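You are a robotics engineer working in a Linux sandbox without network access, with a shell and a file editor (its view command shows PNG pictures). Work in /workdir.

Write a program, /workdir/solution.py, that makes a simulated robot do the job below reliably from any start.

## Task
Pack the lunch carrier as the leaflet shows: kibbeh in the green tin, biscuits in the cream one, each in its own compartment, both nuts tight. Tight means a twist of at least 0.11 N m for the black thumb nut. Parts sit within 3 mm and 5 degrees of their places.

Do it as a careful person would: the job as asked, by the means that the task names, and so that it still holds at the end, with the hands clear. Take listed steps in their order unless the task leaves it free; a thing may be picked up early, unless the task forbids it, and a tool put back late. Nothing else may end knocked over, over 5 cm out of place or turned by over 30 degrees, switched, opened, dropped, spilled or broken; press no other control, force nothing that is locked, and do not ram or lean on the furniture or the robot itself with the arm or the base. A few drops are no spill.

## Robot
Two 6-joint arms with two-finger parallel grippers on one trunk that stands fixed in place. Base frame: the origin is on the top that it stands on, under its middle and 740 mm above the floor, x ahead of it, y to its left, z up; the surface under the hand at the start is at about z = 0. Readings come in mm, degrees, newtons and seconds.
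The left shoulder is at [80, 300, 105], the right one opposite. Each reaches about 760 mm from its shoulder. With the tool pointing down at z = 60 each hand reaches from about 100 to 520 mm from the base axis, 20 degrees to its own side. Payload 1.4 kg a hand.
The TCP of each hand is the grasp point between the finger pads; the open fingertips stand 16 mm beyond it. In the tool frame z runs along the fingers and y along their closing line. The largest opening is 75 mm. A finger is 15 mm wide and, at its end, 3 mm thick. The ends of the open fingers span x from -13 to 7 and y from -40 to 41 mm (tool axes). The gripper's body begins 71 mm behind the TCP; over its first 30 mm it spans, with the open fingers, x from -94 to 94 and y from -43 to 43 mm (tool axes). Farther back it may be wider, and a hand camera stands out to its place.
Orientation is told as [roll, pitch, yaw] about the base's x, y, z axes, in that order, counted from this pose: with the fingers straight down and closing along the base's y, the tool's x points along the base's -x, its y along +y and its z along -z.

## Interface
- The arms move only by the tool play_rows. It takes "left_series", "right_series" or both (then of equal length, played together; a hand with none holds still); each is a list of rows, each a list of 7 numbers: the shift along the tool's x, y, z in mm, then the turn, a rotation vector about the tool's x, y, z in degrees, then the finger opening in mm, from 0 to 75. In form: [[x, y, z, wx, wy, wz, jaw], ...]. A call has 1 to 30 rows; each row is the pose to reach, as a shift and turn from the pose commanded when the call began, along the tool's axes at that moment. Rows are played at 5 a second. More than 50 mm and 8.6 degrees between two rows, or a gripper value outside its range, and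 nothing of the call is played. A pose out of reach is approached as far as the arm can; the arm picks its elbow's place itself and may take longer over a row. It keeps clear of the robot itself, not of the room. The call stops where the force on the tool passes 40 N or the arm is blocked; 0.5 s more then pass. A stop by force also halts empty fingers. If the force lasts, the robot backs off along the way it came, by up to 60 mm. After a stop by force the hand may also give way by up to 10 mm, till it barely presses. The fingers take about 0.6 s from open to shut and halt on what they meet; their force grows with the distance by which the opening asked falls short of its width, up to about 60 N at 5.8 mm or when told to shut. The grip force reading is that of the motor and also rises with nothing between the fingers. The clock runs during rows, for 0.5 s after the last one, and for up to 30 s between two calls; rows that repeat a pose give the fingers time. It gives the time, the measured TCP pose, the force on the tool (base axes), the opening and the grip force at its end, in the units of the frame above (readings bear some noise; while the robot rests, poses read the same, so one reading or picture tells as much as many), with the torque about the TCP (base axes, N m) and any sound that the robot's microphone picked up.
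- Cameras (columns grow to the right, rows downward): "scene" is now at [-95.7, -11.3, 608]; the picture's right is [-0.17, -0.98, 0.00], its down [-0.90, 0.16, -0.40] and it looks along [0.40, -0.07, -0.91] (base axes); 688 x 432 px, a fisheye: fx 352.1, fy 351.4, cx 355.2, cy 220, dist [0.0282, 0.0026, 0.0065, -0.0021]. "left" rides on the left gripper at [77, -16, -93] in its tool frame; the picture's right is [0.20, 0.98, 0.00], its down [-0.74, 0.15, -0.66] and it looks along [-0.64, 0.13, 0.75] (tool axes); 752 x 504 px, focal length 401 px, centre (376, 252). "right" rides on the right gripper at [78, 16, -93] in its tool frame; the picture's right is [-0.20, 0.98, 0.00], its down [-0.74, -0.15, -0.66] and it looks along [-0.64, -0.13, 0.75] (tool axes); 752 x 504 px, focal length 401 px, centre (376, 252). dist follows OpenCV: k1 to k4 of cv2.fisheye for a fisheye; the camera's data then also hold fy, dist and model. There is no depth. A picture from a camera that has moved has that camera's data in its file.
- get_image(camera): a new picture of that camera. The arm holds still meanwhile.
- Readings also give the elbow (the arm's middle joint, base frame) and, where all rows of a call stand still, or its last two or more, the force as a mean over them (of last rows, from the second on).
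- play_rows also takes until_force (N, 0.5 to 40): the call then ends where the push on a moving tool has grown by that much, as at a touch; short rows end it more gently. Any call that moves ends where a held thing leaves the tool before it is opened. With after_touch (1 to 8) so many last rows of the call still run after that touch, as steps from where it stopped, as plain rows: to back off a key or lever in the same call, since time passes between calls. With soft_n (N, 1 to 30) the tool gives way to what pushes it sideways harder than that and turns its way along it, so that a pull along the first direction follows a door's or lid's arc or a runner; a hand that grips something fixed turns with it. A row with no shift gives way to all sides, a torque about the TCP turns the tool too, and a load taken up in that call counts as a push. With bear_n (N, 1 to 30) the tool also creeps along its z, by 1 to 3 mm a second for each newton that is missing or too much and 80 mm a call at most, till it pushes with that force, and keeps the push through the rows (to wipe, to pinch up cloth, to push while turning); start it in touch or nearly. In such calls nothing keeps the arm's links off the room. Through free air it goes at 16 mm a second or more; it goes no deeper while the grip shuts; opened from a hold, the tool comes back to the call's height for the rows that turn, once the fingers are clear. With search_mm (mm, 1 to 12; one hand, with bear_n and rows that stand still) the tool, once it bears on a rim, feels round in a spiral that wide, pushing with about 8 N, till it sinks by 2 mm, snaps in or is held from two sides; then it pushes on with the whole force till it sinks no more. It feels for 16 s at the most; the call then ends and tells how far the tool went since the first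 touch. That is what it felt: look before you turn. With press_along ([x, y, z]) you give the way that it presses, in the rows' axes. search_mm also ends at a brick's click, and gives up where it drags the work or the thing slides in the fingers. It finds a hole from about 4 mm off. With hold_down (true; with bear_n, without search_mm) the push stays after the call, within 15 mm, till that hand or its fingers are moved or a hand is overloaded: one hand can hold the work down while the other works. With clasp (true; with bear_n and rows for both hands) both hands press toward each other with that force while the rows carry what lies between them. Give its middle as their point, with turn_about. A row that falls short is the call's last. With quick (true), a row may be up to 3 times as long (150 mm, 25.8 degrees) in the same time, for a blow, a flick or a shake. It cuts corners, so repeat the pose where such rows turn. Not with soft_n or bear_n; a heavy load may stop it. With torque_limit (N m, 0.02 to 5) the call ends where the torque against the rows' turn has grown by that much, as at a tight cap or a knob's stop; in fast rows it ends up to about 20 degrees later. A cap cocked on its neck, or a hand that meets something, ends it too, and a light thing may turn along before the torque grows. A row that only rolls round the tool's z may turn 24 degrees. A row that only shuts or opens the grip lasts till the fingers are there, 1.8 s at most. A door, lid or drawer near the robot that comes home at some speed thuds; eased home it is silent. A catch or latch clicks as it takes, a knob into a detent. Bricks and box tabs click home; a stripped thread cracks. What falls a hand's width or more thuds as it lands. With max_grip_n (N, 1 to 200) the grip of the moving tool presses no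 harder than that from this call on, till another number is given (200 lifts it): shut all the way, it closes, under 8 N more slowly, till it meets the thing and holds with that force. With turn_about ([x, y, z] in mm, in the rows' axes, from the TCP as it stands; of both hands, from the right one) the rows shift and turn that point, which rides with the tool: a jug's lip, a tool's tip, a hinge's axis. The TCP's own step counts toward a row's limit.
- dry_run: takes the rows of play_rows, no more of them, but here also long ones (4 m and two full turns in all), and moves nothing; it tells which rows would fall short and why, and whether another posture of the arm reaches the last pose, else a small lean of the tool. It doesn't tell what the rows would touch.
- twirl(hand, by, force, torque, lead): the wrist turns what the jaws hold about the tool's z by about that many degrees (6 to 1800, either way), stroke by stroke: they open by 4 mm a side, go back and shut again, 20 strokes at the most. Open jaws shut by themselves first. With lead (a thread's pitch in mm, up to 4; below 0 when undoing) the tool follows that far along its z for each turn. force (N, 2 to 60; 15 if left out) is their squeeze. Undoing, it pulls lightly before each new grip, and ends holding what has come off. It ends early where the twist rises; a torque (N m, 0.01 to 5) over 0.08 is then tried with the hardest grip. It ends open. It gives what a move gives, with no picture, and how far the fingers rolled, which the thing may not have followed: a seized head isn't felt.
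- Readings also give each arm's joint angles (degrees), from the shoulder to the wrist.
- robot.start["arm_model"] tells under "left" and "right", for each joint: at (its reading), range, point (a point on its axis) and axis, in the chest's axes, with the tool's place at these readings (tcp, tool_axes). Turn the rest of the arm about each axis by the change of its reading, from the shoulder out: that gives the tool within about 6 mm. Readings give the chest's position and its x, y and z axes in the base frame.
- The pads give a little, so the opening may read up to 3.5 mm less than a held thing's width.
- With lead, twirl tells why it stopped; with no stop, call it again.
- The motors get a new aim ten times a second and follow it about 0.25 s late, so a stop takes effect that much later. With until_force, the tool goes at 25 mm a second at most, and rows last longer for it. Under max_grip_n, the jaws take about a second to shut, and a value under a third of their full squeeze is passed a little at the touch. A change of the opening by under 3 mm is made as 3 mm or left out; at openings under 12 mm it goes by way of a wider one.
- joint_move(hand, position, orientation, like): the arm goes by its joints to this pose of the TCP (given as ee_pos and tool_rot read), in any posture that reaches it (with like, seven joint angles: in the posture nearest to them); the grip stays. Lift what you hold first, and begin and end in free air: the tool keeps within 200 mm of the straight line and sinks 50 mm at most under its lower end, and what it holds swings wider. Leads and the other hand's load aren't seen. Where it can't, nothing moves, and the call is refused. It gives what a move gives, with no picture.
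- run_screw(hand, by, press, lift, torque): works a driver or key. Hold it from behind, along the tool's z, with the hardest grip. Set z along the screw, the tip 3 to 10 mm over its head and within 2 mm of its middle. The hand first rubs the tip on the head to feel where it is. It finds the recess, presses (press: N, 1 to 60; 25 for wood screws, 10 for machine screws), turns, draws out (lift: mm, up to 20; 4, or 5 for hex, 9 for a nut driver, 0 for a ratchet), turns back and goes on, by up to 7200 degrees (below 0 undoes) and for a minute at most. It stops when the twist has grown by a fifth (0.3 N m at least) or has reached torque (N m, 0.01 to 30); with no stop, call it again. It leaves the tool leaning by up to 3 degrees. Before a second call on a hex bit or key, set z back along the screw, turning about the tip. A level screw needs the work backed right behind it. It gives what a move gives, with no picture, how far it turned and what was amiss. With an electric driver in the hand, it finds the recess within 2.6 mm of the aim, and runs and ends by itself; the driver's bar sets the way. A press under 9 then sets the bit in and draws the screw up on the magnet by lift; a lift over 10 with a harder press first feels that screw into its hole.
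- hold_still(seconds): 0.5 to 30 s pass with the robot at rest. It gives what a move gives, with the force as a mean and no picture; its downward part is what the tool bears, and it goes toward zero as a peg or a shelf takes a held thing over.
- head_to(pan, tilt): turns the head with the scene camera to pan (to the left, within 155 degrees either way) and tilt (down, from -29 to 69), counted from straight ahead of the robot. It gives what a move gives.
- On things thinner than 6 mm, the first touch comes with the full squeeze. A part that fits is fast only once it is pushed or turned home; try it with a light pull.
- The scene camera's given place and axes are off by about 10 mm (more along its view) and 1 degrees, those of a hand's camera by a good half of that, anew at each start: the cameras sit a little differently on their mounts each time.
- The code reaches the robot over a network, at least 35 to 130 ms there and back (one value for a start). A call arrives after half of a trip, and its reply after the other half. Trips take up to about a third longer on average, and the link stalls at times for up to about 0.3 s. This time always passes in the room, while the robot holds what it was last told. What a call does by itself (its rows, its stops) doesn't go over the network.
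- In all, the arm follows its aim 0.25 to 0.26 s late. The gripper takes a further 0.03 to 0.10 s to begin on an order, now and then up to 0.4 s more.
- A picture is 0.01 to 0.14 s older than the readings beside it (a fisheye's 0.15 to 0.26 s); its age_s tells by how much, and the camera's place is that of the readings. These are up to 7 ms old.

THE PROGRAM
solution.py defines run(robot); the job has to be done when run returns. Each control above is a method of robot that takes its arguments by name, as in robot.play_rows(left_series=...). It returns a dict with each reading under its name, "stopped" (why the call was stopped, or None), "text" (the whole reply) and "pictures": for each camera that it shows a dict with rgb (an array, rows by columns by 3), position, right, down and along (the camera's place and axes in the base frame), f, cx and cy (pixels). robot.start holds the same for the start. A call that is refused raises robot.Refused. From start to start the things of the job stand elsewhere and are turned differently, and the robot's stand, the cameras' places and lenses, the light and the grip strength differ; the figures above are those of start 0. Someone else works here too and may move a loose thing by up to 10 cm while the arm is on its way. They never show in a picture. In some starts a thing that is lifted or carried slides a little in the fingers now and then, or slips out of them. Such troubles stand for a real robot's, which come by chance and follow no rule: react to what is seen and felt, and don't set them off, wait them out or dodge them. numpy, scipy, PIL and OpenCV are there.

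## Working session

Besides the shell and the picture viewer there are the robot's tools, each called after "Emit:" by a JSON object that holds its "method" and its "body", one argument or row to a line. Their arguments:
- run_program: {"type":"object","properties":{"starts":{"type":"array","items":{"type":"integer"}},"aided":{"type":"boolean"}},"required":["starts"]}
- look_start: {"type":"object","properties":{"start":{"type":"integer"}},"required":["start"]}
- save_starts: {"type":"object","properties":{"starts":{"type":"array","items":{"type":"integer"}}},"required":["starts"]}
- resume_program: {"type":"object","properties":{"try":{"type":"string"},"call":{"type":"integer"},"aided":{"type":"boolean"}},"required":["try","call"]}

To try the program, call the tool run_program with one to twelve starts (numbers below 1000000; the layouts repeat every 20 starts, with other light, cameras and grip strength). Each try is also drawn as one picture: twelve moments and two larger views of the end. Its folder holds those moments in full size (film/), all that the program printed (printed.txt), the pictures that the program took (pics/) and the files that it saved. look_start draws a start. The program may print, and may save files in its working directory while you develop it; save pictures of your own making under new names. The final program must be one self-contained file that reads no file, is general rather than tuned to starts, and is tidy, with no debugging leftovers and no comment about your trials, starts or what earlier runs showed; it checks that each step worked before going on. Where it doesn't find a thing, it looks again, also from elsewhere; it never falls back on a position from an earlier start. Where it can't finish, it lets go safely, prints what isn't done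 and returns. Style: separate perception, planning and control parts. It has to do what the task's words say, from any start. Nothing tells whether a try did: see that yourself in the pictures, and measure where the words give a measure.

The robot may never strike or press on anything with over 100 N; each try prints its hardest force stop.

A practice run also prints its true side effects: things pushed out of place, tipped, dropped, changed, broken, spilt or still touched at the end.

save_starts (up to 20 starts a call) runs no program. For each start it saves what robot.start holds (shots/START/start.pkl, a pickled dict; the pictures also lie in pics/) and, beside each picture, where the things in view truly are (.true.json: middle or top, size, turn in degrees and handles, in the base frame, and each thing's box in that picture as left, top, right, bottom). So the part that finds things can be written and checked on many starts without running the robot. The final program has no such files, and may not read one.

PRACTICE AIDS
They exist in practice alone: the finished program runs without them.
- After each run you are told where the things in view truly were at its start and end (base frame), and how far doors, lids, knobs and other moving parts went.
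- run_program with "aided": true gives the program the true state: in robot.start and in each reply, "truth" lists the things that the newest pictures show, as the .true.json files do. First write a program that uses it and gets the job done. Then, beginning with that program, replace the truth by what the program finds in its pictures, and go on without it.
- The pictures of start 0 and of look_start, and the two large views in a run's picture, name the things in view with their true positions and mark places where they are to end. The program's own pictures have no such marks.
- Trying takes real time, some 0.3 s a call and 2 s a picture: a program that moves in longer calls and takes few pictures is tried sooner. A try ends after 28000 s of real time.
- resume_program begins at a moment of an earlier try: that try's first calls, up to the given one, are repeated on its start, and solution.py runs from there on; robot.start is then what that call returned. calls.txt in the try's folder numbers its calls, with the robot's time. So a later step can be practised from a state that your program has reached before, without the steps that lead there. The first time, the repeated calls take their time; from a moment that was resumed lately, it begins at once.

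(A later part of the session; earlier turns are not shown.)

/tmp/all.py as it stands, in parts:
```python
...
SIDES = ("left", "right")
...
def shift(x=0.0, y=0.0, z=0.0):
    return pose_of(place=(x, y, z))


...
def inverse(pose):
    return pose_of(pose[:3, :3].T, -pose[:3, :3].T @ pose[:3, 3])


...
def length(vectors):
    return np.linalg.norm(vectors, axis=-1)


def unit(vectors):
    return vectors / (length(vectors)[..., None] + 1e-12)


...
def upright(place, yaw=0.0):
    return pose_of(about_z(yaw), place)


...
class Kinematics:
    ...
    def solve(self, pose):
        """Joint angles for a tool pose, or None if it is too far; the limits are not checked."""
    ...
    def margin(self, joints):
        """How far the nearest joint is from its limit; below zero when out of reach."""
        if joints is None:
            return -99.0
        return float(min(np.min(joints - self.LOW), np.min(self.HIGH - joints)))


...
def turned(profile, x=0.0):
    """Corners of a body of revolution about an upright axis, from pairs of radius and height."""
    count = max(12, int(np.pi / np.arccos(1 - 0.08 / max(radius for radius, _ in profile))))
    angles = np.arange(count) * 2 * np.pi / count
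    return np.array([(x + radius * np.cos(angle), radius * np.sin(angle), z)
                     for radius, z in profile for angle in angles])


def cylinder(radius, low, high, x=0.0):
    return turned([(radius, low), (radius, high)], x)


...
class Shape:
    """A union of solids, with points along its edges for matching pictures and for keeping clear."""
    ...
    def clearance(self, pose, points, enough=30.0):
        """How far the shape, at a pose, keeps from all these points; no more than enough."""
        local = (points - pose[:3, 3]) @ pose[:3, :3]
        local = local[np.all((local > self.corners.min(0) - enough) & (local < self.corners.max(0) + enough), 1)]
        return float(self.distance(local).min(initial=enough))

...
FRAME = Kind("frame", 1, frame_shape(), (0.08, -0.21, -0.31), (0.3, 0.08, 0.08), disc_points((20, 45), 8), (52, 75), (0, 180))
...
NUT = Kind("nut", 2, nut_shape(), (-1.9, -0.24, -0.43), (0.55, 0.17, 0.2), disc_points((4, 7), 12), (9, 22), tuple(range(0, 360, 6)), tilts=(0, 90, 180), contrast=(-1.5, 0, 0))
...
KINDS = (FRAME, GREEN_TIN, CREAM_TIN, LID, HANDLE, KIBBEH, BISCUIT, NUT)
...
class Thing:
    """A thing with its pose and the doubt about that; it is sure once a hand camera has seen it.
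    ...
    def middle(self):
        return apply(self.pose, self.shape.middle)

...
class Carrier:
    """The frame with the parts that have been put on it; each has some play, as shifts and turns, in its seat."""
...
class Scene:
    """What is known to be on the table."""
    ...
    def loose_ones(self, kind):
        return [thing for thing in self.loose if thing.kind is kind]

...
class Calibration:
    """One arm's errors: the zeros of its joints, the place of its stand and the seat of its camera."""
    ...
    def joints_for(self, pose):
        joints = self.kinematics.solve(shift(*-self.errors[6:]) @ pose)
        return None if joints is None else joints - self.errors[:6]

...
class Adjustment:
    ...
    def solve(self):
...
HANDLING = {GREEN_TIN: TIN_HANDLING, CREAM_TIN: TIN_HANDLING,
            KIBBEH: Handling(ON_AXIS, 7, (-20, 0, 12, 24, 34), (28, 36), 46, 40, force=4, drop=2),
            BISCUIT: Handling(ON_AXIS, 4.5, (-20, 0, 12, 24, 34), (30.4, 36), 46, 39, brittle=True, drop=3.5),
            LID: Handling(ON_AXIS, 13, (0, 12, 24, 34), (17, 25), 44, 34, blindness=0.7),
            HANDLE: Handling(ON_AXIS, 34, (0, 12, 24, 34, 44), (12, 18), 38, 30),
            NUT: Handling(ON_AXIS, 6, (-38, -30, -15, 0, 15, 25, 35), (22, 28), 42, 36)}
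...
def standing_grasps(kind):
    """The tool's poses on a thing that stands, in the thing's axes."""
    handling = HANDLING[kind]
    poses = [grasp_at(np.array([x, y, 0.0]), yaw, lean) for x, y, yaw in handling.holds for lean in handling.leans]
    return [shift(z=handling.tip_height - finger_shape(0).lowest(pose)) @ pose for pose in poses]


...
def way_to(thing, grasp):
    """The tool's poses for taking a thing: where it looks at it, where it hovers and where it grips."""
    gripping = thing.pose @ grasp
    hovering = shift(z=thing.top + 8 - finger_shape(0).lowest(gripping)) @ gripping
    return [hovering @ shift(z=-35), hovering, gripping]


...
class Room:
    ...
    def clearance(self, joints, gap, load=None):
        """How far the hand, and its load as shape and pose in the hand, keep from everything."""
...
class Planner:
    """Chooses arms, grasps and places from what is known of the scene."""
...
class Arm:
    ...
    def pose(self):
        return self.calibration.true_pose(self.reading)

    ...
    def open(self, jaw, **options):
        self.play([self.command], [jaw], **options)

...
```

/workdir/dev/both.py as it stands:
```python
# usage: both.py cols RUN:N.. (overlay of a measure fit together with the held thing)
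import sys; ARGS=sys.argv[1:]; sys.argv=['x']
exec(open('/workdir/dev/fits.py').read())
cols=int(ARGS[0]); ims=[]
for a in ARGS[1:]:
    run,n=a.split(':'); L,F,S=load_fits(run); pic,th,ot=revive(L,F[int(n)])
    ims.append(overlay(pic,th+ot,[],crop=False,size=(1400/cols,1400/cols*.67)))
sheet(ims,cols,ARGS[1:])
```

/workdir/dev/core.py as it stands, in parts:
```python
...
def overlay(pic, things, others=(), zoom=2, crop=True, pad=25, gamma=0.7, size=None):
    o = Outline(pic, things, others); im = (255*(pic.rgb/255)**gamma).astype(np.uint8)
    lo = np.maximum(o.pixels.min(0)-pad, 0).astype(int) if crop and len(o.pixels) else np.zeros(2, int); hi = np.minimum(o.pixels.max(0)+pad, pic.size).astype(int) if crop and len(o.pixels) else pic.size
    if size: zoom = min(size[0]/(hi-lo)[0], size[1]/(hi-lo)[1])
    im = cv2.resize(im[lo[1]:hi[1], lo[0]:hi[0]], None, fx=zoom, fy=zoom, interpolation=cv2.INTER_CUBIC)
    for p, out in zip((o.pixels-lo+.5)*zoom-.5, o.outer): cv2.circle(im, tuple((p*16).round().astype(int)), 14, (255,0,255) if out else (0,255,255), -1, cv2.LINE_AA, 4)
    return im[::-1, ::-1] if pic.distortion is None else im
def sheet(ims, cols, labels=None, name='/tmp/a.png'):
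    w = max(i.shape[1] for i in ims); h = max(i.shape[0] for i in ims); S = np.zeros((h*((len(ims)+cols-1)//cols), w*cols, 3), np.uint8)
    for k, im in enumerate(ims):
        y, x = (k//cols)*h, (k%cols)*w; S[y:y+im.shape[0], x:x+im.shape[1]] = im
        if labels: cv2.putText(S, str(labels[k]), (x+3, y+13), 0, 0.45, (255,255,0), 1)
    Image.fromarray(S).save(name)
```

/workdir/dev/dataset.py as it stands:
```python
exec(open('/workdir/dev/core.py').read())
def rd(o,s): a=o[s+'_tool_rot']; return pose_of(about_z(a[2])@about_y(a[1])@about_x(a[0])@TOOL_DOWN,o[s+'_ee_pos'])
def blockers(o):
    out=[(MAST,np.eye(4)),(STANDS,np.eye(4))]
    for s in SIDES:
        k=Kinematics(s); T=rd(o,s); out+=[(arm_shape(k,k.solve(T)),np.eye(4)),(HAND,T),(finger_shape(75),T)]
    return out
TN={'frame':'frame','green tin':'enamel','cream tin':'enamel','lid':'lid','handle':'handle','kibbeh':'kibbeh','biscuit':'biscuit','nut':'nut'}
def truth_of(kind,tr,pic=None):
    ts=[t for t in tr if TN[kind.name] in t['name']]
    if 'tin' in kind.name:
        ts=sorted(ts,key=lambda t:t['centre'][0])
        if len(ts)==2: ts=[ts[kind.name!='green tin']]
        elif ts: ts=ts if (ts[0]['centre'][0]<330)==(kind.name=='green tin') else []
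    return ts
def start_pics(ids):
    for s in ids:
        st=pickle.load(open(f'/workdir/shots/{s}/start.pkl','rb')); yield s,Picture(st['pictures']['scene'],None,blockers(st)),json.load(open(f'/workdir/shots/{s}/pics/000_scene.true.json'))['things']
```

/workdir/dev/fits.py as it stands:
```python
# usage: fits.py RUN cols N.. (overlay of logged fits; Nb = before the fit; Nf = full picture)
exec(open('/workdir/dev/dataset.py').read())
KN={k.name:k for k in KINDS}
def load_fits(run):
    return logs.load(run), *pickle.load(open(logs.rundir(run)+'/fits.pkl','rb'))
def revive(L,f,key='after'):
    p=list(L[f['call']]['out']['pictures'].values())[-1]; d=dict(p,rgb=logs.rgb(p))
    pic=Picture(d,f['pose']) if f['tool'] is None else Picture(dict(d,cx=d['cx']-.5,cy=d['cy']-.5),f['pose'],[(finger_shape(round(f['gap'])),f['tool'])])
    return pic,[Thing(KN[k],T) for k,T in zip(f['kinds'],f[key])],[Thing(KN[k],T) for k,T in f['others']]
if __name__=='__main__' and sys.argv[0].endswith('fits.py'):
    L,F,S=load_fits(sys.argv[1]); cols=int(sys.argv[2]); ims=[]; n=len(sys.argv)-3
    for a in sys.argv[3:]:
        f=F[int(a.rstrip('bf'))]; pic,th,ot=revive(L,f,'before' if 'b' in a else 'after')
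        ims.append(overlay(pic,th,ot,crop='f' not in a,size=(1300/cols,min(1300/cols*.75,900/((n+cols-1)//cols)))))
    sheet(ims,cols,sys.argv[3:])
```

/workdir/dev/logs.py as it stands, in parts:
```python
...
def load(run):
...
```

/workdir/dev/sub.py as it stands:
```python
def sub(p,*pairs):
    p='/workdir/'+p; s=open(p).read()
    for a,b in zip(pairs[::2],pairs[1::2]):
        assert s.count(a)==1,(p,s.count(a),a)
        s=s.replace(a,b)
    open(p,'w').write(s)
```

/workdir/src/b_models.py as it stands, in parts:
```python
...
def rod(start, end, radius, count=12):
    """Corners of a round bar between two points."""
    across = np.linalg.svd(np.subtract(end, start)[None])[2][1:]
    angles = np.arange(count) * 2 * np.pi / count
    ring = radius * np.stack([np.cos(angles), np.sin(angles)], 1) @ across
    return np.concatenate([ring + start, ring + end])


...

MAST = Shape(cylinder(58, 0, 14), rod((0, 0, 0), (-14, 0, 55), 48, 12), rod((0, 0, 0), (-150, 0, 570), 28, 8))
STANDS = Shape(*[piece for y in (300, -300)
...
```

```bash
cd /workdir && python dev/both.py 2 037_start57:975 037_start57:978 037_start57:987 037_start57:993
```

```text
(no output)
```

View /tmp/a.png

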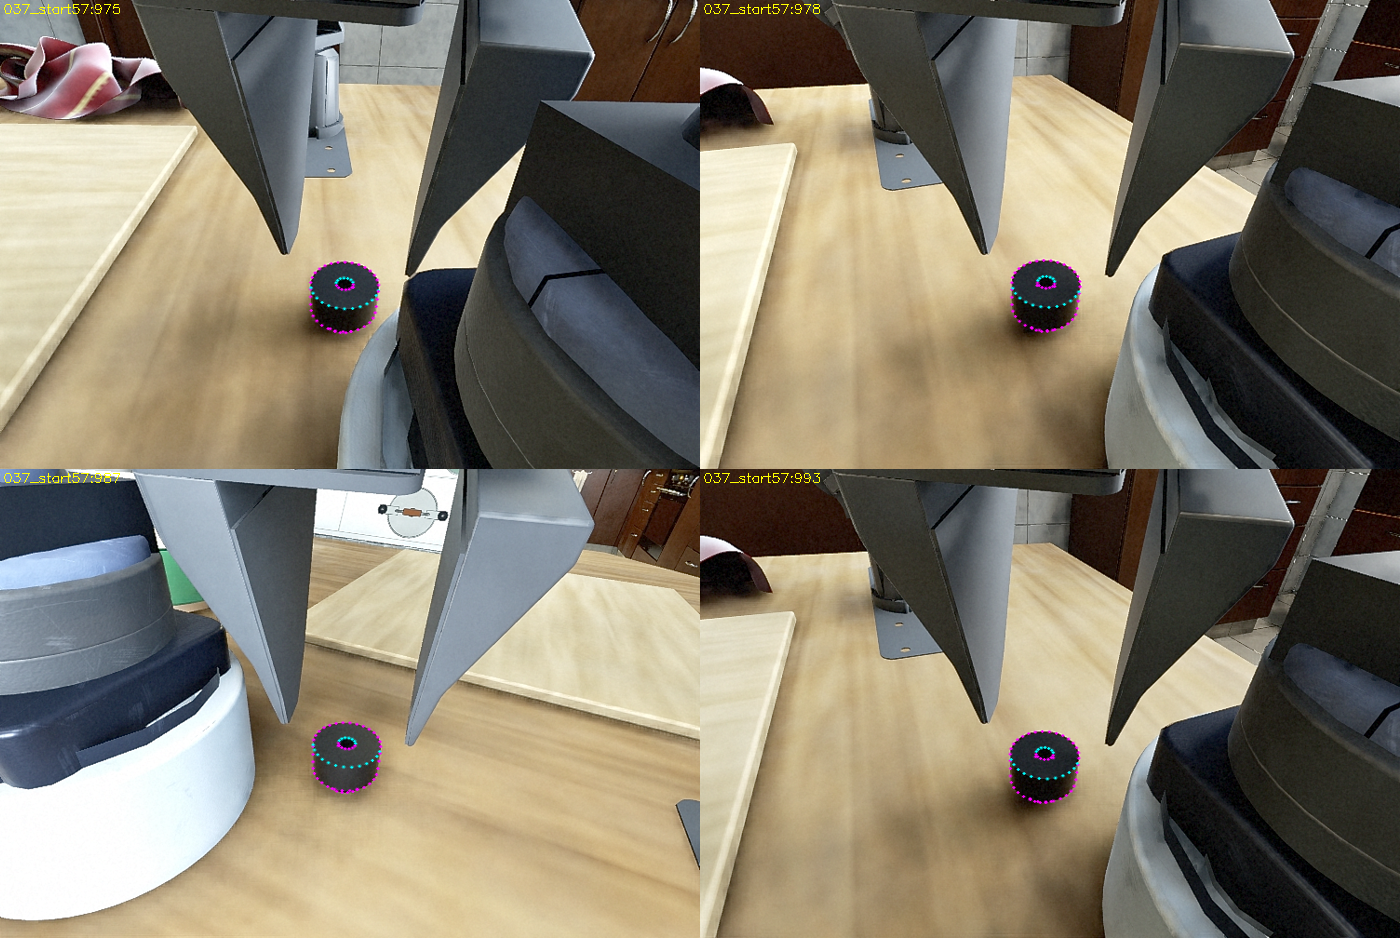

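```bash
cd /workdir && ls exp dev; grep -l dry_run exp/*.py; cat $(grep -l dry_run exp/*.py | tail -1); cat dev/replay.py; cat dev/selffit2.py
```

```text
dev:
acceptstats.py
base0.py
base1.py
bias.py
both.py
cal0.pkl
cal0.py
colourtest.py
core.py
crop.py
dataset.py
devlog.py
dims.py
errfit.py
exparm.py
finger.pkl
finger3.pkl
finger_ba.py
finger_ba2.py
fits.py
grips.py
grips2.py
grips3.py
gripstats.py
handletest.py
head_0.pkl
head_40.pkl
head_runs.pkl
headfix.py
headtest.py
logs.py
matchstats.py
mkresume.py
oldviews.py
plantest.py
relerr.py
relerr1.py
replay.py
selfcol.pkl
selffit.py
selffit2.py
selffit3.py
sheet.py
show.py
showlog.py
snap.py
sub.py
tail.py
tq.sh
tr.sh
tune.py
vernier.py
vis0.py

exp:
common.py
d1.py
e1.py
e10.py
e11.py
e12.py
e13.py
e14.py
e15.py
e16.py
e17.py
e18.py
e2.py
e3.py
e4.py
e5.py
e6.py
e7.py
e8.py
e9.py
f1.py
g1.py
g2.py
g5.py
h1.py
h2.py
exp/d1.py
exp/e18.py
def both(r, L, R, ql, qr):
    seq = {}
    n = 1
    while True:
        ok = True
        for a, q in ((L, ql), (R, qr)):
            q0 = a.k.solve(a.cmd); seq[a] = [a.k.forward(q0+(np.array(q, float)-q0)*k/n) for k in range(n+1)]
            ok &= all(np.all(np.array(gap_between(x, y)) < (40, 8)) for x, y in zip(seq[a], seq[a][1:]))
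        if ok: break
        n += 1
    o = r.play_rows(**{a.side+'_series': [[*map(float, untwist(inverse(a.cmd) @ T)), 75.] for T in seq[a][1:]] for a in (L, R)})
    for a in (L, R): a.cmd = seq[a][-1]; a.take(o)
    if o['stopped'] or any('reach' in k for k in o): print(o['text'][-600:])
def experiment(r):
    L = XArm(r, 'left', np.zeros(9)); R = XArm(r, 'right', np.zeros(9))
    P = lambda a: [a, -30, 75, 80, 90, 0]
    both(r, L, R, P(L.k.solve(L.cmd)[0]), P(R.k.solve(R.cmd)[0]))
    r.head_to(pan=0, tilt=64); r.get_image(camera='scene')
    both(r, L, R, P(-30), P(-30)); r.get_image(camera='scene')
    both(r, L, R, P(-30), [40, 5, 100, 70, 90, 0])
    rng = np.random.default_rng(1); data = []; k = 0
    while len(data) < 700:
        az = rng.uniform(-60, 100); rad = rng.uniform(70, 260) if len(data) < 450 else rng.uniform(200, 560)
        p = R.k.base*[1,1,0] + [rad*np.cos(np.radians(az)), rad*np.sin(np.radians(az)), rng.uniform(15, 160)]
        if len(data) >= 450 and length(p[:2]) > 190 and p[1] < 100: continue
        T = pose_of(tool_turn(az+rng.uniform(-120, 120), rng.uniform(-35, 35), rng.uniform(-10, 10)), p); q = R.k.solve(T)
        if R.k.margin(q) < 0: continue
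        o = r.dry_run(right_series=[[*map(float, untwist(inverse(R.cmd) @ T)), 40.]]); data.append((T, q, o['text']))
        if len(data) < 4 or ('body' in o['text'] and k < 2): print(o['text'][:500]); k += 'body' in o['text']
    pickle.dump(data, open('dry.pkl', 'wb'))
# open-loop replay of a logged run through the present program (catches plain errors); usage: replay.py RUN
import sys; ARGS=sys.argv[1:]; sys.argv=['x']
exec(open('/workdir/dev/fits.py').read())
import os; os.makedirs('/tmp/rp',exist_ok=True); os.chdir('/tmp/rp')
L=logs.load(ARGS[0])
def full(o):
    o=dict(o)
    if o.get('pictures'): o['pictures']={k:dict(p,rgb=logs.rgb(p)) for k,p in o['pictures'].items()}
    return o
class Fake:
    class Refused(Exception): pass
    start=full(L[0]['out']); i=0; n=0
    def next_picture(s): return next(j for j in range(s.i+1,len(L)) if L[j]['call']=='get_image')
    def get_image(s,camera):
        s.i=s.next_picture(); s.n+=1
        if camera not in L[s.i]['out']['pictures'] or s.n>int(ARGS[1]): raise SystemExit(f'diverged at {s.i}')
        return full(L[s.i]['out'])
    def any(s,**k): return dict(L[s.next_picture()-1]['out'],stopped=None,pictures={})
    head_to=any
    def hold_still(s,**k):
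        o=s.any()
        for side,a in JOB[0].crew.arms.items(): a.command=rd(o,side)
        return o
    def play_rows(s,**k):
        o=s.any(); side='left' if 'left_series' in k else 'right'; a=JOB[0].crew.arms[side]; row=k[side+'_series'][-1]; o[side+'_finger_gap']=25.0 if row[6]==0 and 'fasten' in ARGS else o[side+'_finger_gap']; T=a.command@twist(np.array(row[:6]))
        from scipy.spatial.transform import Rotation as Ro
        o[side+'_ee_pos']=T[:3,3].tolist(); o[side+'_tool_rot']=Ro.from_matrix(T[:3,:3]@TOOL_DOWN).as_euler('xyz',degrees=True).tolist(); return o
exec(open('/workdir/dev/tail.py').read())
fake=Fake()
if len(ARGS)>2:
    SN=pickle.load(open(logs.rundir(ARGS[0])+'/fits.pkl','rb'))[1]; at=min(k for k,v in SN.items() if v['name']==ARGS[2]); fake.i=at; fake.start=full(next(L[j]['out'] for j in range(at,0,-1) if 'left_tool_rot' in L[j]['out']))
    def experiment(R):
        job=Job(R); restore(job,base64.b64encode(pickle.dumps(SN[at]))); exec(ARGS[3])
run(fake)
exec(open('/workdir/dev/core.py').read())
(T,Q,P),(T2,Q2,P2)=pickle.load(open('/workdir/dev/selfcol.pkl','rb'))
keep=length(T[:,:2,3])>235; T,Q,P=T[keep],Q[keep],P[keep]
keep=length(T2[:,:2,3])>235; T2,Q2,P2=T2[keep][::3],Q2[keep][::3],P2[keep][::3]
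B=np.array([60,300,0.]); rng=np.random.default_rng(int(sys.argv[1]))
def seg(p,a,b):
    d=b-a; s=np.clip(((p-a)*d).sum(-1)/(d*d).sum(-1),0,1); return length(p-a-s[...,None]*d)
def spheres(x): return np.array([[x[0],0,x[1],x[2]],x[3:7],x[3:7]*[1,-1,1,1],x[7:11],x[7:11]*[1,-1,1,1],x[11:15]])
def dist(x,T,P,full=False):
    S=spheres(x); c=np.einsum('nij,kj->nki',T[:,:3,:3],S[:,:3])+T[:,None,:3,3]; y=x[15:]
    az=unit((P[:,0]-B)*[1,1,0]); up=unit(P[:,1]-P[:,0])
    d=[seg(c,(P[:,0]+y[0]*up)[:,None],P[:,1][:,None]),
       seg(c,(B+y[1]*az+[0,0,y[2]])[:,None],(B+y[3]*az+[0,0,y[4]])[:,None])-y[5],
       seg(c,B+[0,-y[6],y[7]],B+[0,y[6],y[7]])-y[8]]
    d=np.stack(d,-1)-S[:,3,None]
    return d if full else d.min((1,2))
def res(x): return np.r_[dist(x,T,P),np.minimum(dist(x,T2,P2),0)]
x0=np.array([-52,-74,111,-4,48,-63,65,0,38,-5,55,84,-19,-115,62,0,0,18,0,99,10,70,30,0.]); best=None
for it in range(10):
    r=least_squares(res,x0+rng.normal(0,6,len(x0))*(it>0),loss='soft_l1',f_scale=2,max_nfev=60)
    if best is None or r.cost<best.cost: best=r
    print(round(r.cost),end=' ',flush=True)
x=best.x; print(); print(spheres(x)); print(x[15:]); d=dist(x,T,P,True)
print(np.percentile(d.min((1,2)),[0,1,5,25,50,75,95,99,100]),np.percentile(dist(x,T2,P2),[0,1,5]))
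print(np.bincount(d.reshape(len(d),-1).argmin(1),minlength=18).reshape(6,3))
k=Kinematics('left'); q=np.array([-17,-15,134.6,67,94,-20.]); print(dist(x,k.forward(q)[None],k.joint_places(q)[None]))
```

```bash
cd /workdir && cat dev/core.py | head -30; cat > /tmp/p1.py <<'EOF'
import sys; sys.argv=['x']
exec(open('/workdir/dev/fits.py').read())
KN={k.name:k for k in KINDS}
for run,at in (('037_start47',(156,-355)),('037_start57',(42,-75))):
    L,F,S=load_fits(run); s=S[[k for k in sorted(S) if S[k]['name']=='nut'][1]]
    sc=Scene(); sc.clutter=s['clutter']; sc.loose=[Thing(KN[k],T,d) for k,T,d in s['loose']]; sc.carrier=Carrier(Thing(FRAME,s['frame']))
    cal={x:Calibration(x) for x in SIDES}
    for x in SIDES: cal[x].errors=s['arms'][x]['errors']
    P=Planner(sc,cal); nut=sc.loose_ones(NUT)[0]; print(run,nut.middle,[cal[x].errors for x in SIDES], 'clutter near',(length(sc.clutter[:,:2]-nut.middle[:2])<150).sum())
    for side in SIDES:
        room=P.room(side,nut)
        for g,lean in zip(standing_grasps(NUT),HANDLING[NUT].leans):
            row=''
            for yaw in range(0,360,12):
                way=way_to(nut,inverse(nut.pose)@upright(nut.pose[:3,3],yaw)@g); q=[cal[side].joints_for(T) for T in way]
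                m=min(room.kinematics.margin(x) for x in q)
                row+='  . ' if m<2 else f'{min(room.clearance(x,42) for x in q):4.0f}'
            print(side[0],f'{lean:4d}',row)
EOF
python /tmp/p1.py
```

```text
import glob, sys, os
sys.path.insert(0,'/workdir/dev')
exec(compile(''.join(open(f).read() for f in sorted(glob.glob('/workdir/src/*.py'))),'/tmp/all.py','exec'))
open('/tmp/all.py','w').write(''.join(open(f).read() for f in sorted(glob.glob('/workdir/src/*.py'))))
import pickle, json, time, logs
from PIL import Image
np.set_printoptions(suppress=True, precision=2, linewidth=200)
def overlay(pic, things, others=(), zoom=2, crop=True, pad=25, gamma=0.7, size=None):
    o = Outline(pic, things, others); im = (255*(pic.rgb/255)**gamma).astype(np.uint8)
    lo = np.maximum(o.pixels.min(0)-pad, 0).astype(int) if crop and len(o.pixels) else np.zeros(2, int); hi = np.minimum(o.pixels.max(0)+pad, pic.size).astype(int) if crop and len(o.pixels) else pic.size
    if size: zoom = min(size[0]/(hi-lo)[0], size[1]/(hi-lo)[1])
    im = cv2.resize(im[lo[1]:hi[1], lo[0]:hi[0]], None, fx=zoom, fy=zoom, interpolation=cv2.INTER_CUBIC)
    for p, out in zip((o.pixels-lo+.5)*zoom-.5, o.outer): cv2.circle(im, tuple((p*16).round().astype(int)), 14, (255,0,255) if out else (0,255,255), -1, cv2.LINE_AA, 4)
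    return im[::-1, ::-1] if pic.distortion is None else im
def sheet(ims, cols, labels=None, name='/tmp/a.png'):
    w = max(i.shape[1] for i in ims); h = max(i.shape[0] for i in ims); S = np.zeros((h*((len(ims)+cols-1)//cols), w*cols, 3), np.uint8)
    for k, im in enumerate(ims):
        y, x = (k//cols)*h, (k%cols)*w; S[y:y+im.shape[0], x:x+im.shape[1]] = im
        if labels: cv2.putText(S, str(labels[k]), (x+3, y+13), 0, 0.45, (255,255,0), 1)
    Image.fromarray(S).save(name)
037_start47 [ 573.23 -666.81   13.66] [array([-0.33,  0.15, -0.37, -2.35, -1.74,  0.43, -8.9 ,  3.35, -3.09]), array([-0.77, -0.31,  0.2 , -0.23, -2.85,  1.8 , -2.72, -3.64, -3.83])] clutter near 33
l  -38   .   .   .   .   .   .   .   .   .   .   .   .   .   .   .   .   .   .   .   .   .   .   .   .   .   .   .   .   .   . 
l  -30   .   .   .   .   .   .   .   .   .   .   .   .   .   .   .   .   .   .   .   .   .   .   .   .   .   .   .   .   .   . 
l  -15   .   .   .   .   .   .   .   .   .   .   .   .   .   .   .   .   .   .   .   .   .   .   .   .   .   .   .   .   .   . 
l    0   .   .   .   .   .   .   .   .   .   .   .   .   .   .   .   .   .   .   .   .   .   .   .   .   .   .   .   .   .   . 
l   15   .   .   .   .   .   .   .   .   .   .   .   .   .   .   .   .   .   .   .   .   .   .   .   .   .   .   .   .   .   . 
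l   25   .   .   .   .   .   .   .   .   .   .   .   .   .   .   .   .   .   .   .   .   .   .   .   .   .   .   .   .   .   . 
l   35   .   .   .   .   .   .   .   .   .   .   .   .   .   .   .   .   .   .   .   .   .   .   .   .   .   .   .   .   .   . 
r  -38   .   .   .   .   .   .   .   .   .   .   .   .   .   .   .   .   .   .   .   .   .   .   .   .   .   .   .   .   .   . 
r  -30   .   .   .   .   .   .   .   .   .   .   .   .   .   .   .   .   .   .   .   .   .   .   .   .   .   .   .   .   .   . 
r  -15   .   .   .   .   .   .   .   .   .   .   .   .   .   .   .   .   .   .   .   .   .   .   .   .   .   .   .   .   .   . 
r    0   .   .   .   .   .   .   .   .   .   .   .   .   .   .   .   .   .   .   .   .   .   .   .   .   .   .   .   .   .   . 
r   15   .   .   .   .   .   .   .   .   .   .   .   .   .   .   .   .   .   .   .   .   .   .   .   .   .   .   .   .   .   . 
r   25   .   .   .   .   .   .   .   .   .   .   .   .   .   .   .   .   .   .   .   .   .   .   .   .   .   .   .   .   .   . 
r   35   .   .   .   .   .   .   .   .   .   .   .   .   .   .   .   .   .   .   .   .   .   .   .   .   .   .   .   .   .   . 
037_start57 [ 39.4  -74.24  12.4 ] [array([ 0.24, -0.22, -0.06, -0.93, -0.55, -0.98, -3.85,  1.92, -2.08]), array([-0.04,  0.58,  0.14,  3.14, -0.46,  1.3 , 11.46, -2.46, -4.16])] clutter near 0
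l  -38    8   8   8   5  .   .   .   .   .   .   .   .  -38 -26 -13  -6  .   .   .   .   .   .   .   .   .   .   .   .   .   . 
l  -30    8   7   8   6  .   .   .   .   .   .   .   .  -32 -30 -14  -6  .   .   .   .   .   .   .   .   .   .   .   .   .    8
l  -15    3   7   8  .   .   .   .   .   .   .   .   .  -38 -27 -14  -3   3   7  .   .   .   .   .   .   .   .   .   .   -3  -2
l    0    3   7   7  .   .   .   .   .   .   .   .   .   .  -14 -13  -0   6   7   7   7  10  10   1 -12 -17 -19 -25 -24 -17 -13
l   15    3   8  .   .   .   .   .   .   .   .   .   .   .   -2  -2   3   7   8   7   7   8   9  -2 -15 -23 -29 -29 -29 -28 -14
l   25    3   5  .   .   .   .   .   .   .   .   .   .   .   .    7   8   7   8   7   7   5  -1  -7 -14 -24 -29 -28 -28 -27 -14
l   35    2  .   .   .   .   .   .   .   .   .   .   .   .   .   .    8   7   8   7   6   1  -7 -15 -18 -26 -29 -28 -29 -26 -13
r  -38    8   8   8   5  .   .   .   .   .   .   .   .   .  -26 -13  -6  -0   6   8   7   8  .   .   .   .   .   -5  12  10   9
r  -30    8   7   8   6   6  -1  .   .   .   .   .  -37 -32 -30 -14  -6   1   7   8   7  .   .   .   .   .   .   .   12   9   8
r  -15    3   7   8   6   6   0  -5  -4 -15 -17 -29 -33 -38 -27 -14  -3   3   7   8   7  .   .   .   .   .   .   .   -1  -3  -2
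r    0    3   7   7   7   6   3  -3  -2 -12 -14 -14 -14 -14 -14 -13  -0   6   7   7  .   .   .   .   .   .   .   .   .  -17 -13
r   15    3   8   7   8   7   7   5   5   0  -2   1   3   2  -2  -2   3   7   8  .   .   .   .   .   .   .   .   .   .   .  -14
r   25    3   5   8   8   7   7  10  11   5  12  15  17  13  10   7   8   7  .   .   .   .   .   .   .   .   .   .   .   .   . 
r   35   .    3   7   8   7   8  10   5  -0 -10   1  15  13  10   9   8  .   .   .   .   .   .   .   .   .   .   .   .   .   . 
```

```bash
cd /workdir && f=$(find runs -name dry.pkl | tail -3); echo $f; python - <<'EOF'
import pickle,glob,re,collections
for f in sorted(glob.glob('/workdir/runs/*/dry.pkl')):
    D=pickle.load(open(f,'rb')); c=collections.Counter(re.sub(r'-?[\d.]+','#',d[-1] if isinstance(d[-1],str) else str(d[-1]))[:420] for d in D)
    print(f,len(D))
    for k,v in c.most_common(7): print(' ',v,k)
EOF
cat > /tmp/p2.py <<'EOF'
import sys; sys.argv=['x']
exec(open('/workdir/dev/fits.py').read())
L,F,S=load_fits('037_start57'); ims=[]
for n in (974,975,986,987):
    pic,th,ot=revive(L,F[n]); m=Thing(types.SimpleNamespace(shape=MAST),shift(-3,2,5.7)); ims.append(overlay(pic,th+[m],[],crop=False,size=(700,470)))
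sheet(ims,2)
EOF
python /tmp/p2.py
```

```text
runs/027_start7/dry.pkl runs/032_start7/dry.pkl
/workdir/runs/027_start7/dry.pkl 700
  494 every row is in reach
  95 right hand would fall short: row # (row #: the arm would meet the robot's body; short by # mm and # degrees; no clear posture reaches the last pose from here)
  86 right hand would fall short: row # (row #: the arm would meet the robot's body; short by # mm and # degrees; no clear posture reaches the last pose from here; it does with the tool turned by [#, #, #] degrees about the base axes)
  15 right hand would fall short: row # (row #: the arm would meet the robot's body; short by # mm and # degrees; another posture of the arm reaches the last pose)
  4 right hand would fall short: row # (row #: joint # at its end (# is at the shoulder); short by # mm and # degrees; another posture of the arm reaches the last pose)
  4 right hand would fall short: row # (row #: the arm would meet the other arm; short by # mm and # degrees; no clear posture reaches the last pose from here; it does with the tool turned by [#, #, #] degrees about the base axes)
  2 right hand would fall short: row # (row #: the arm would meet the other arm; short by # mm and # degrees; no clear posture reaches the last pose from here)
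/workdir/runs/032_start7/dry.pkl 1500
  277 every row is in reach
  185 left hand would fall short: row #, #, #, #, #, #, # (row #: the arm would meet the robot's body; short by # mm and # degrees; no clear posture reaches the last pose from here)
  174 left hand would fall short: row #, #, #, #, #, # (row #: the arm would meet the robot's body; short by # mm and # degrees; no clear posture reaches the last pose from here)
  141 left hand would fall short: row #, #, #, #, # (row #: the arm would meet the robot's body; short by # mm and # degrees; no clear posture reaches the last pose from here)
  108 left hand would fall short: row #, #, #, # (row #: the arm would meet the robot's body; short by # mm and # degrees; no clear posture reaches the last pose from here)
  106 left hand would fall short: row #, #, #, #, #, #, #, # (row #: the arm would meet the robot's body; short by # mm and # degrees; no clear posture reaches the last pose from here)
  93 left hand would fall short: row #, #, #, #, #, #, #, #, # (row #: the arm would meet the robot's body; short by # mm and # degrees; no clear posture reaches the last pose from here)
```

View /tmp/a.png

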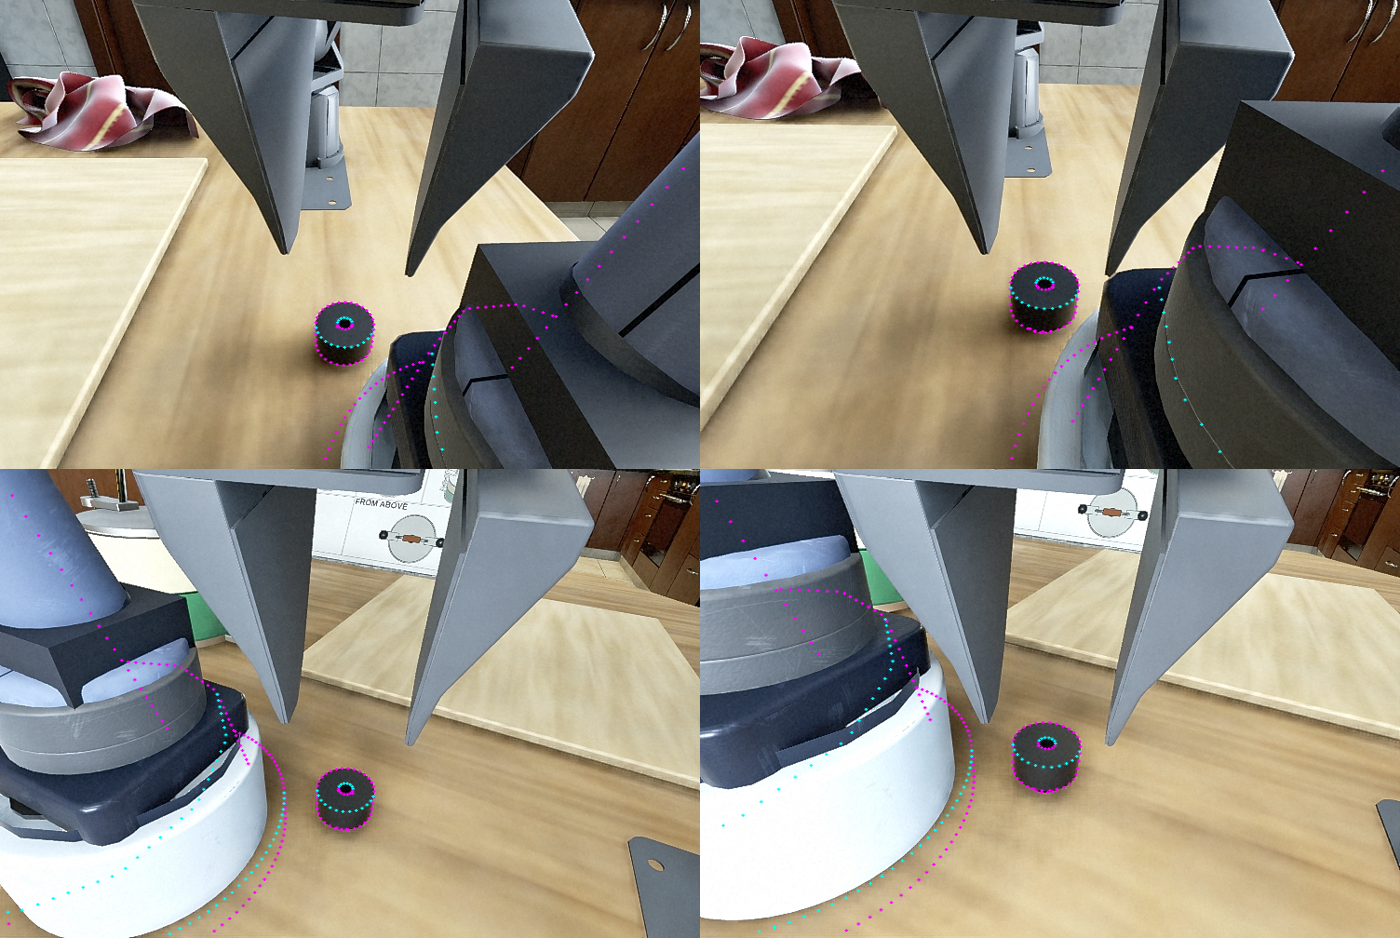

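```bash
cd /workdir && cat > /tmp/p2.py <<'EOF'
import sys; sys.argv=['x']
exec(open('/workdir/dev/fits.py').read())
L,F,S=load_fits('037_start57'); ims=[]
M=Shape(cylinder(52,0,26),box((-38,38),(-38,38),(26,38)),cylinder(38,38,62),box((-30,30),(-30,30),(62,80)),rod((0,0,78),(-150,0,570),21,24))
for n in (974,977,986,987):
    pic,th,ot=revive(L,F[n]); m=Thing(types.SimpleNamespace(shape=M),shift(-3,2,5.7)); ims.append(overlay(pic,th+[m],[],crop=False,size=(700,470)))
sheet(ims,2)
EOF
python /tmp/p2.py
```

```text
(no output)
```

View /tmp/a.png

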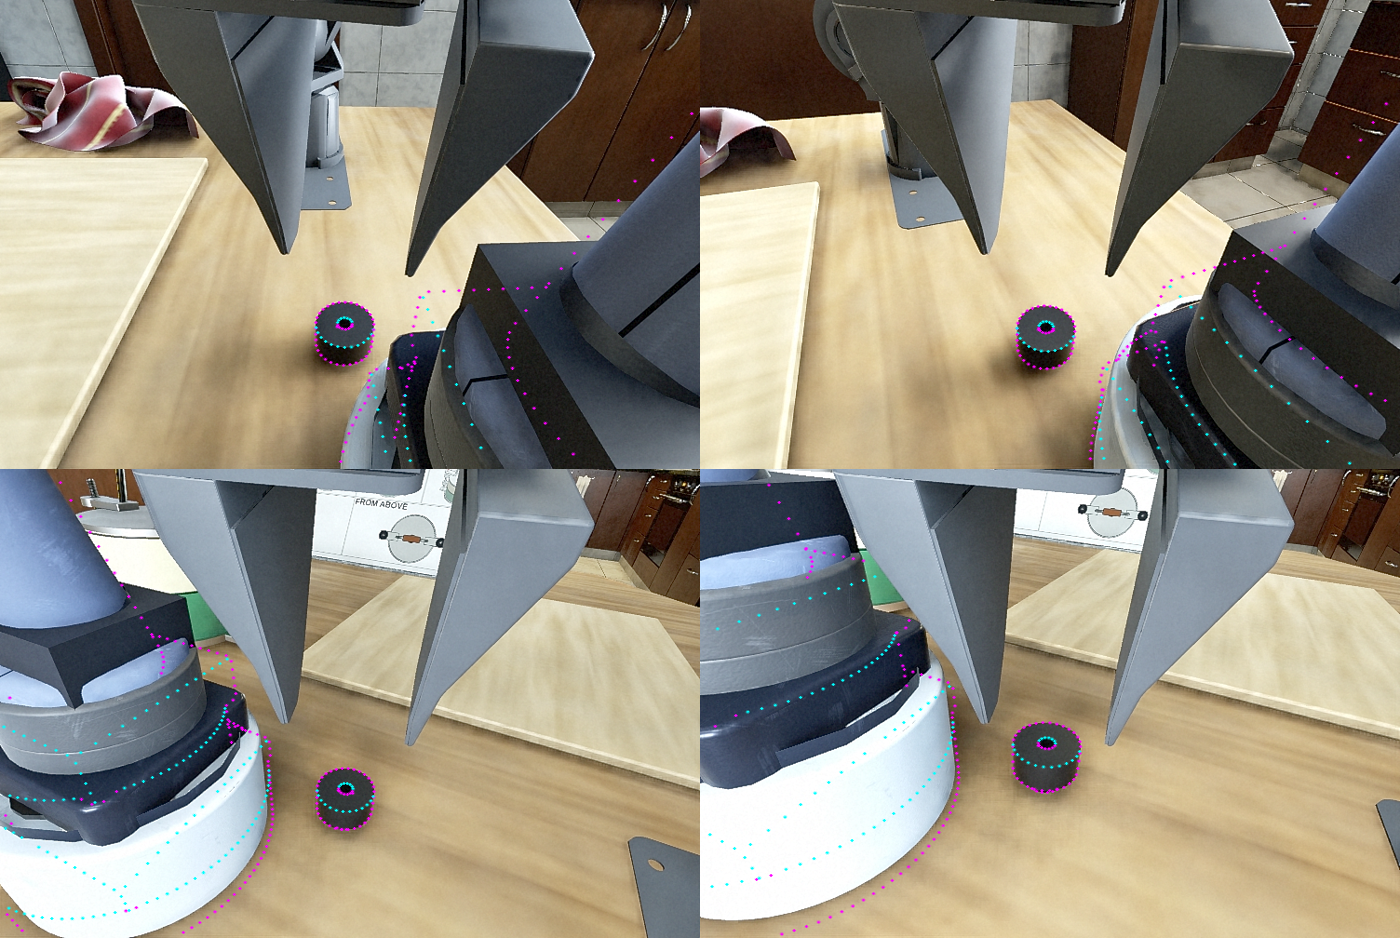

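```bash
cd /workdir && cat > /tmp/p2.py <<'EOF'
import sys; sys.argv=['x']
exec(open('/workdir/dev/fits.py').read())
L,F,S=load_fits('037_start57'); ims=[]
def ray(n,u,v):
    pic,_,_=revive(L,F[n]); p=pic.size-1-np.array([u,v])*752/700; d=pic.pose[:3,:3]@np.r_[(p-pic.centre)/pic.focus,1]; return pic.eye,unit(d)
def tri(*rs):
    A=sum(np.eye(3)-np.outer(d,d) for e,d in rs); b=sum((np.eye(3)-np.outer(d,d))@e for e,d in rs); x=np.linalg.solve(A,b); print(x-[-3,2,5.7],[length(np.cross(x-e,d)) for e,d in rs])
tri(ray(974,479,244),ray(986,185,127),ray(977,535,228))
tri(ray(974,397,335),ray(986,243,221))
M=Shape(turned([(52,0),(52,40),(47,58),(38,98)]),rod((0,0,60),(-150,0,570),28,24))
for n in (974,977,986,987):
    pic,th,ot=revive(L,F[n]); m=Thing(types.SimpleNamespace(shape=M),shift(-3,2,5.7)); ims.append(overlay(pic,th+[m],[],crop=False,size=(500,335)))
sheet(ims,2)
EOF
python /tmp/p2.py
```

```text
[ 24.35 -20.1  102.29] [np.float64(0.24543008088181123), np.float64(0.3328583377241179), np.float64(0.37530514532274695)]
[ 33.86 -30.63  63.35] [np.float64(0.06696268219284889), np.float64(0.0669626821928373)]
```

View /tmp/a.png

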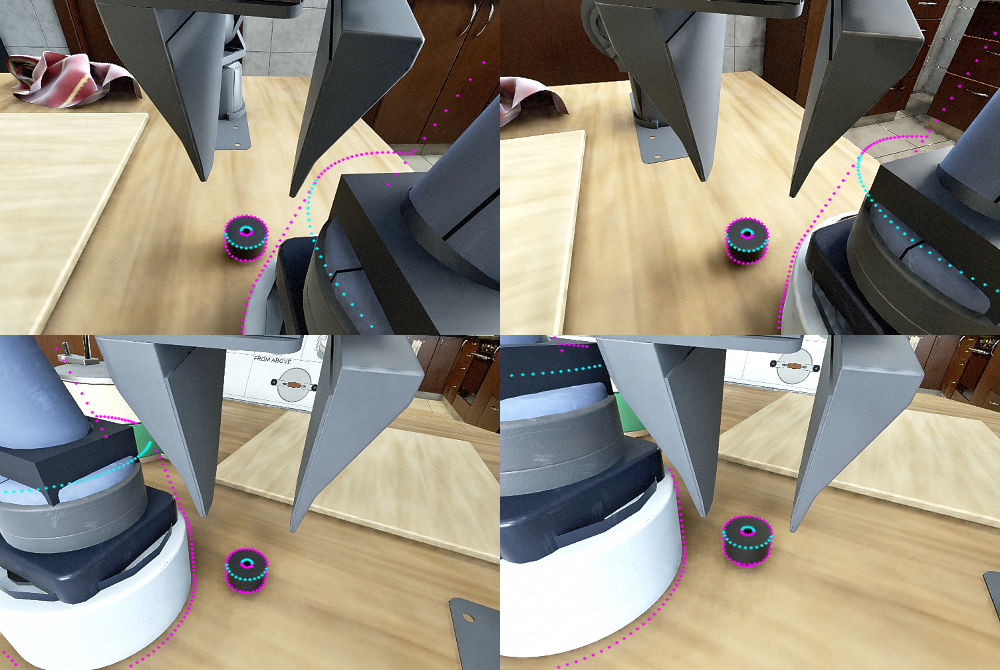

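```bash
cd /workdir && python - <<'EOF'
exec(open('dev/sub.py').read())
sub('src/b_models.py',"MAST = Shape(cylinder(58, 0, 14), rod((0, 0, 0), (-14, 0, 55), 48, 12), rod((0, 0, 0), (-150, 0, 570), 28, 8))",
"MAST = Shape(turned([(54, 0), (54, 45), (49, 64), (35, 103)]), rod((0, 0, 30), (-150, 0, 570), 28, 8))")
EOF
cat dev/fits.py dev/relerr.py; for s in 41 43 44 45 47 50 52 56 57 58 59; do echo -n "$s: "; awk '/advance handle/{f=1} /advance nut/{f=0} f' runs/037_start$s/trace.txt | grep -E " (choose|insert|accept|TROUBLE) " | awk '{ if($3=="choose") printf "%s%s ", substr($4,1,1),$5; else if ($3=="TROUBLE") printf "T "; else printf "%s%s ", substr($3,1,1),substr($4,1,1)}'; echo; done
```

```text
# usage: fits.py RUN cols N.. (overlay of logged fits; Nb = before the fit; Nf = full picture)
exec(open('/workdir/dev/dataset.py').read())
KN={k.name:k for k in KINDS}
def load_fits(run):
    return logs.load(run), *pickle.load(open(logs.rundir(run)+'/fits.pkl','rb'))
def revive(L,f,key='after'):
    p=list(L[f['call']]['out']['pictures'].values())[-1]; d=dict(p,rgb=logs.rgb(p))
    pic=Picture(d,f['pose']) if f['tool'] is None else Picture(dict(d,cx=d['cx']-.5,cy=d['cy']-.5),f['pose'],[(finger_shape(round(f['gap'])),f['tool'])])
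    return pic,[Thing(KN[k],T) for k,T in zip(f['kinds'],f[key])],[Thing(KN[k],T) for k,T in f['others']]
if __name__=='__main__' and sys.argv[0].endswith('fits.py'):
    L,F,S=load_fits(sys.argv[1]); cols=int(sys.argv[2]); ims=[]; n=len(sys.argv)-3
    for a in sys.argv[3:]:
        f=F[int(a.rstrip('bf'))]; pic,th,ot=revive(L,f,'before' if 'b' in a else 'after')
        ims.append(overlay(pic,th,ot,crop='f' not in a,size=(1300/cols,min(1300/cols*.75,900/((n+cols-1)//cols)))))
    sheet(ims,cols,sys.argv[3:])
# error of held thing minus error of frame in the same picture, in axes (away from camera, left, up), per run and kind
exec(open('/workdir/dev/dataset.py').read())
import glob,collections
KN={k.name:k for k in KINDS}; TN={'frame':'frame','green tin':'enamel','cream tin':'enamel','lid':'lid','handle':'handle','nut':'nut'}
kinds=sys.argv[2].split(',')
for d in sorted(glob.glob(f'/workdir/runs/{sys.argv[1]}*'),key=lambda d:int(d.split('start')[1])):
    L=pickle.load(open(d+'/log.pkl','rb')); F,S=pickle.load(open(d+'/fits.pkl','rb')); D=collections.defaultdict(list)
    for f in F:
        if f['who']=='measure' and f['others'] and f['others'][0][0] in kinds and f['tool'] is not None:
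            tr=L[f['call']]['out']['truth']; tr=tr['things'] if isinstance(tr,dict) else tr
            def err(k,T):
                t=Thing(KN[k],T); c=[x for x in tr if TN[k] in x['name']]
                if not c: return np.full(4,np.nan)
                x=min(c,key=lambda x:length(x['centre']-t.middle)); return np.append(t.middle-x['centre'],wrap(yaw_of(T)-x['yaw'],180)*(not KN[k].round))
            k,T=f['others'][0]; eh=err(k,T); ef=err('frame',f['after'][0]); 
            if k=='nut':
                post=min((apply(f['after'][0],[e*78,0,0]) for e in ENDS),key=lambda p:length(p[:2]-T[:2,3]))
                ef[:3]+=np.cross(np.radians([0,0,ef[3]]),post-f['after'][0][:3,3]); ef[3]=0
            ray=T[:3,3]-f['pose'][:3,3]; A=about_z(bearing(ray)); r=eh-ef
            D[k,round(180-tilt_of(f['tool']),-1),round(tilt_of(pose_of(np.eye(3)))+np.degrees(np.arctan2(length(ray[:2]),-ray[2])),-1)].append([*(r[:3]@A),r[3],*(eh[:3]@A),*(ef[:3]@A)])
    for k,v in D.items():
        v=np.array(v); m=np.nanmedian(v,0); print(d.split('start')[1],k,len(v),'rel',m[:4].round(1),'sd',np.nanstd(v,0)[:4].round(1),'held',m[4:7].round(1),'frame',m[7:].round(1))
41: llean44 llean44 iF iT aT 
43: rlean24 rlean24 iT aT 
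44: llean34 llean34 iF iF iF iF iF iF iF iF iF iF T iF iF T llean12 llean12 iF T iT aT 
45: rlean24 rlean24 iF iF iF T iT aT 
47: rlean24 rlean24 iF iT aT 
50: llean44 llean44 iT aT 
52: llean44 llean44 iT aT 
56: rlean12 rlean12 iF iF T iF iF iF T llean26 llean24 T 
57: rlean24 rlean24 iF iF iF T iF iF T llean24 llean24 iF iF iF T T rlean51 rlean54 T llean44 llean40 iF iF iF iF iF T iF iT aT 
58: llean44 llean46 iF iF iF iF T iF iF iF iF T llean13 llean12 iF iF iF T iF iF T llean23 llean15 iF iF iF T iT T aF T 
59: rlean24 rlean24 iF iF iT aT 
```

```bash
cd /workdir && cat > dev/hovers.py <<'EOF'
# prints RUN:N of the second measure fit with a held handle for given runs
import sys,pickle
for run in sys.argv[1:]:
    F,S=pickle.load(open(f'/workdir/runs/{run}/fits.pkl','rb'))
    n=[i for i,f in enumerate(F) if f['who']=='measure' and f['others'] and f['others'][0][0]=='handle']
    print(f'{run}:{n[2]}',end=' ')
EOF
python dev/both.py 2 $(python dev/hovers.py 037_start56 037_start45 037_start44 037_start58)
```

```text
(no output)
```

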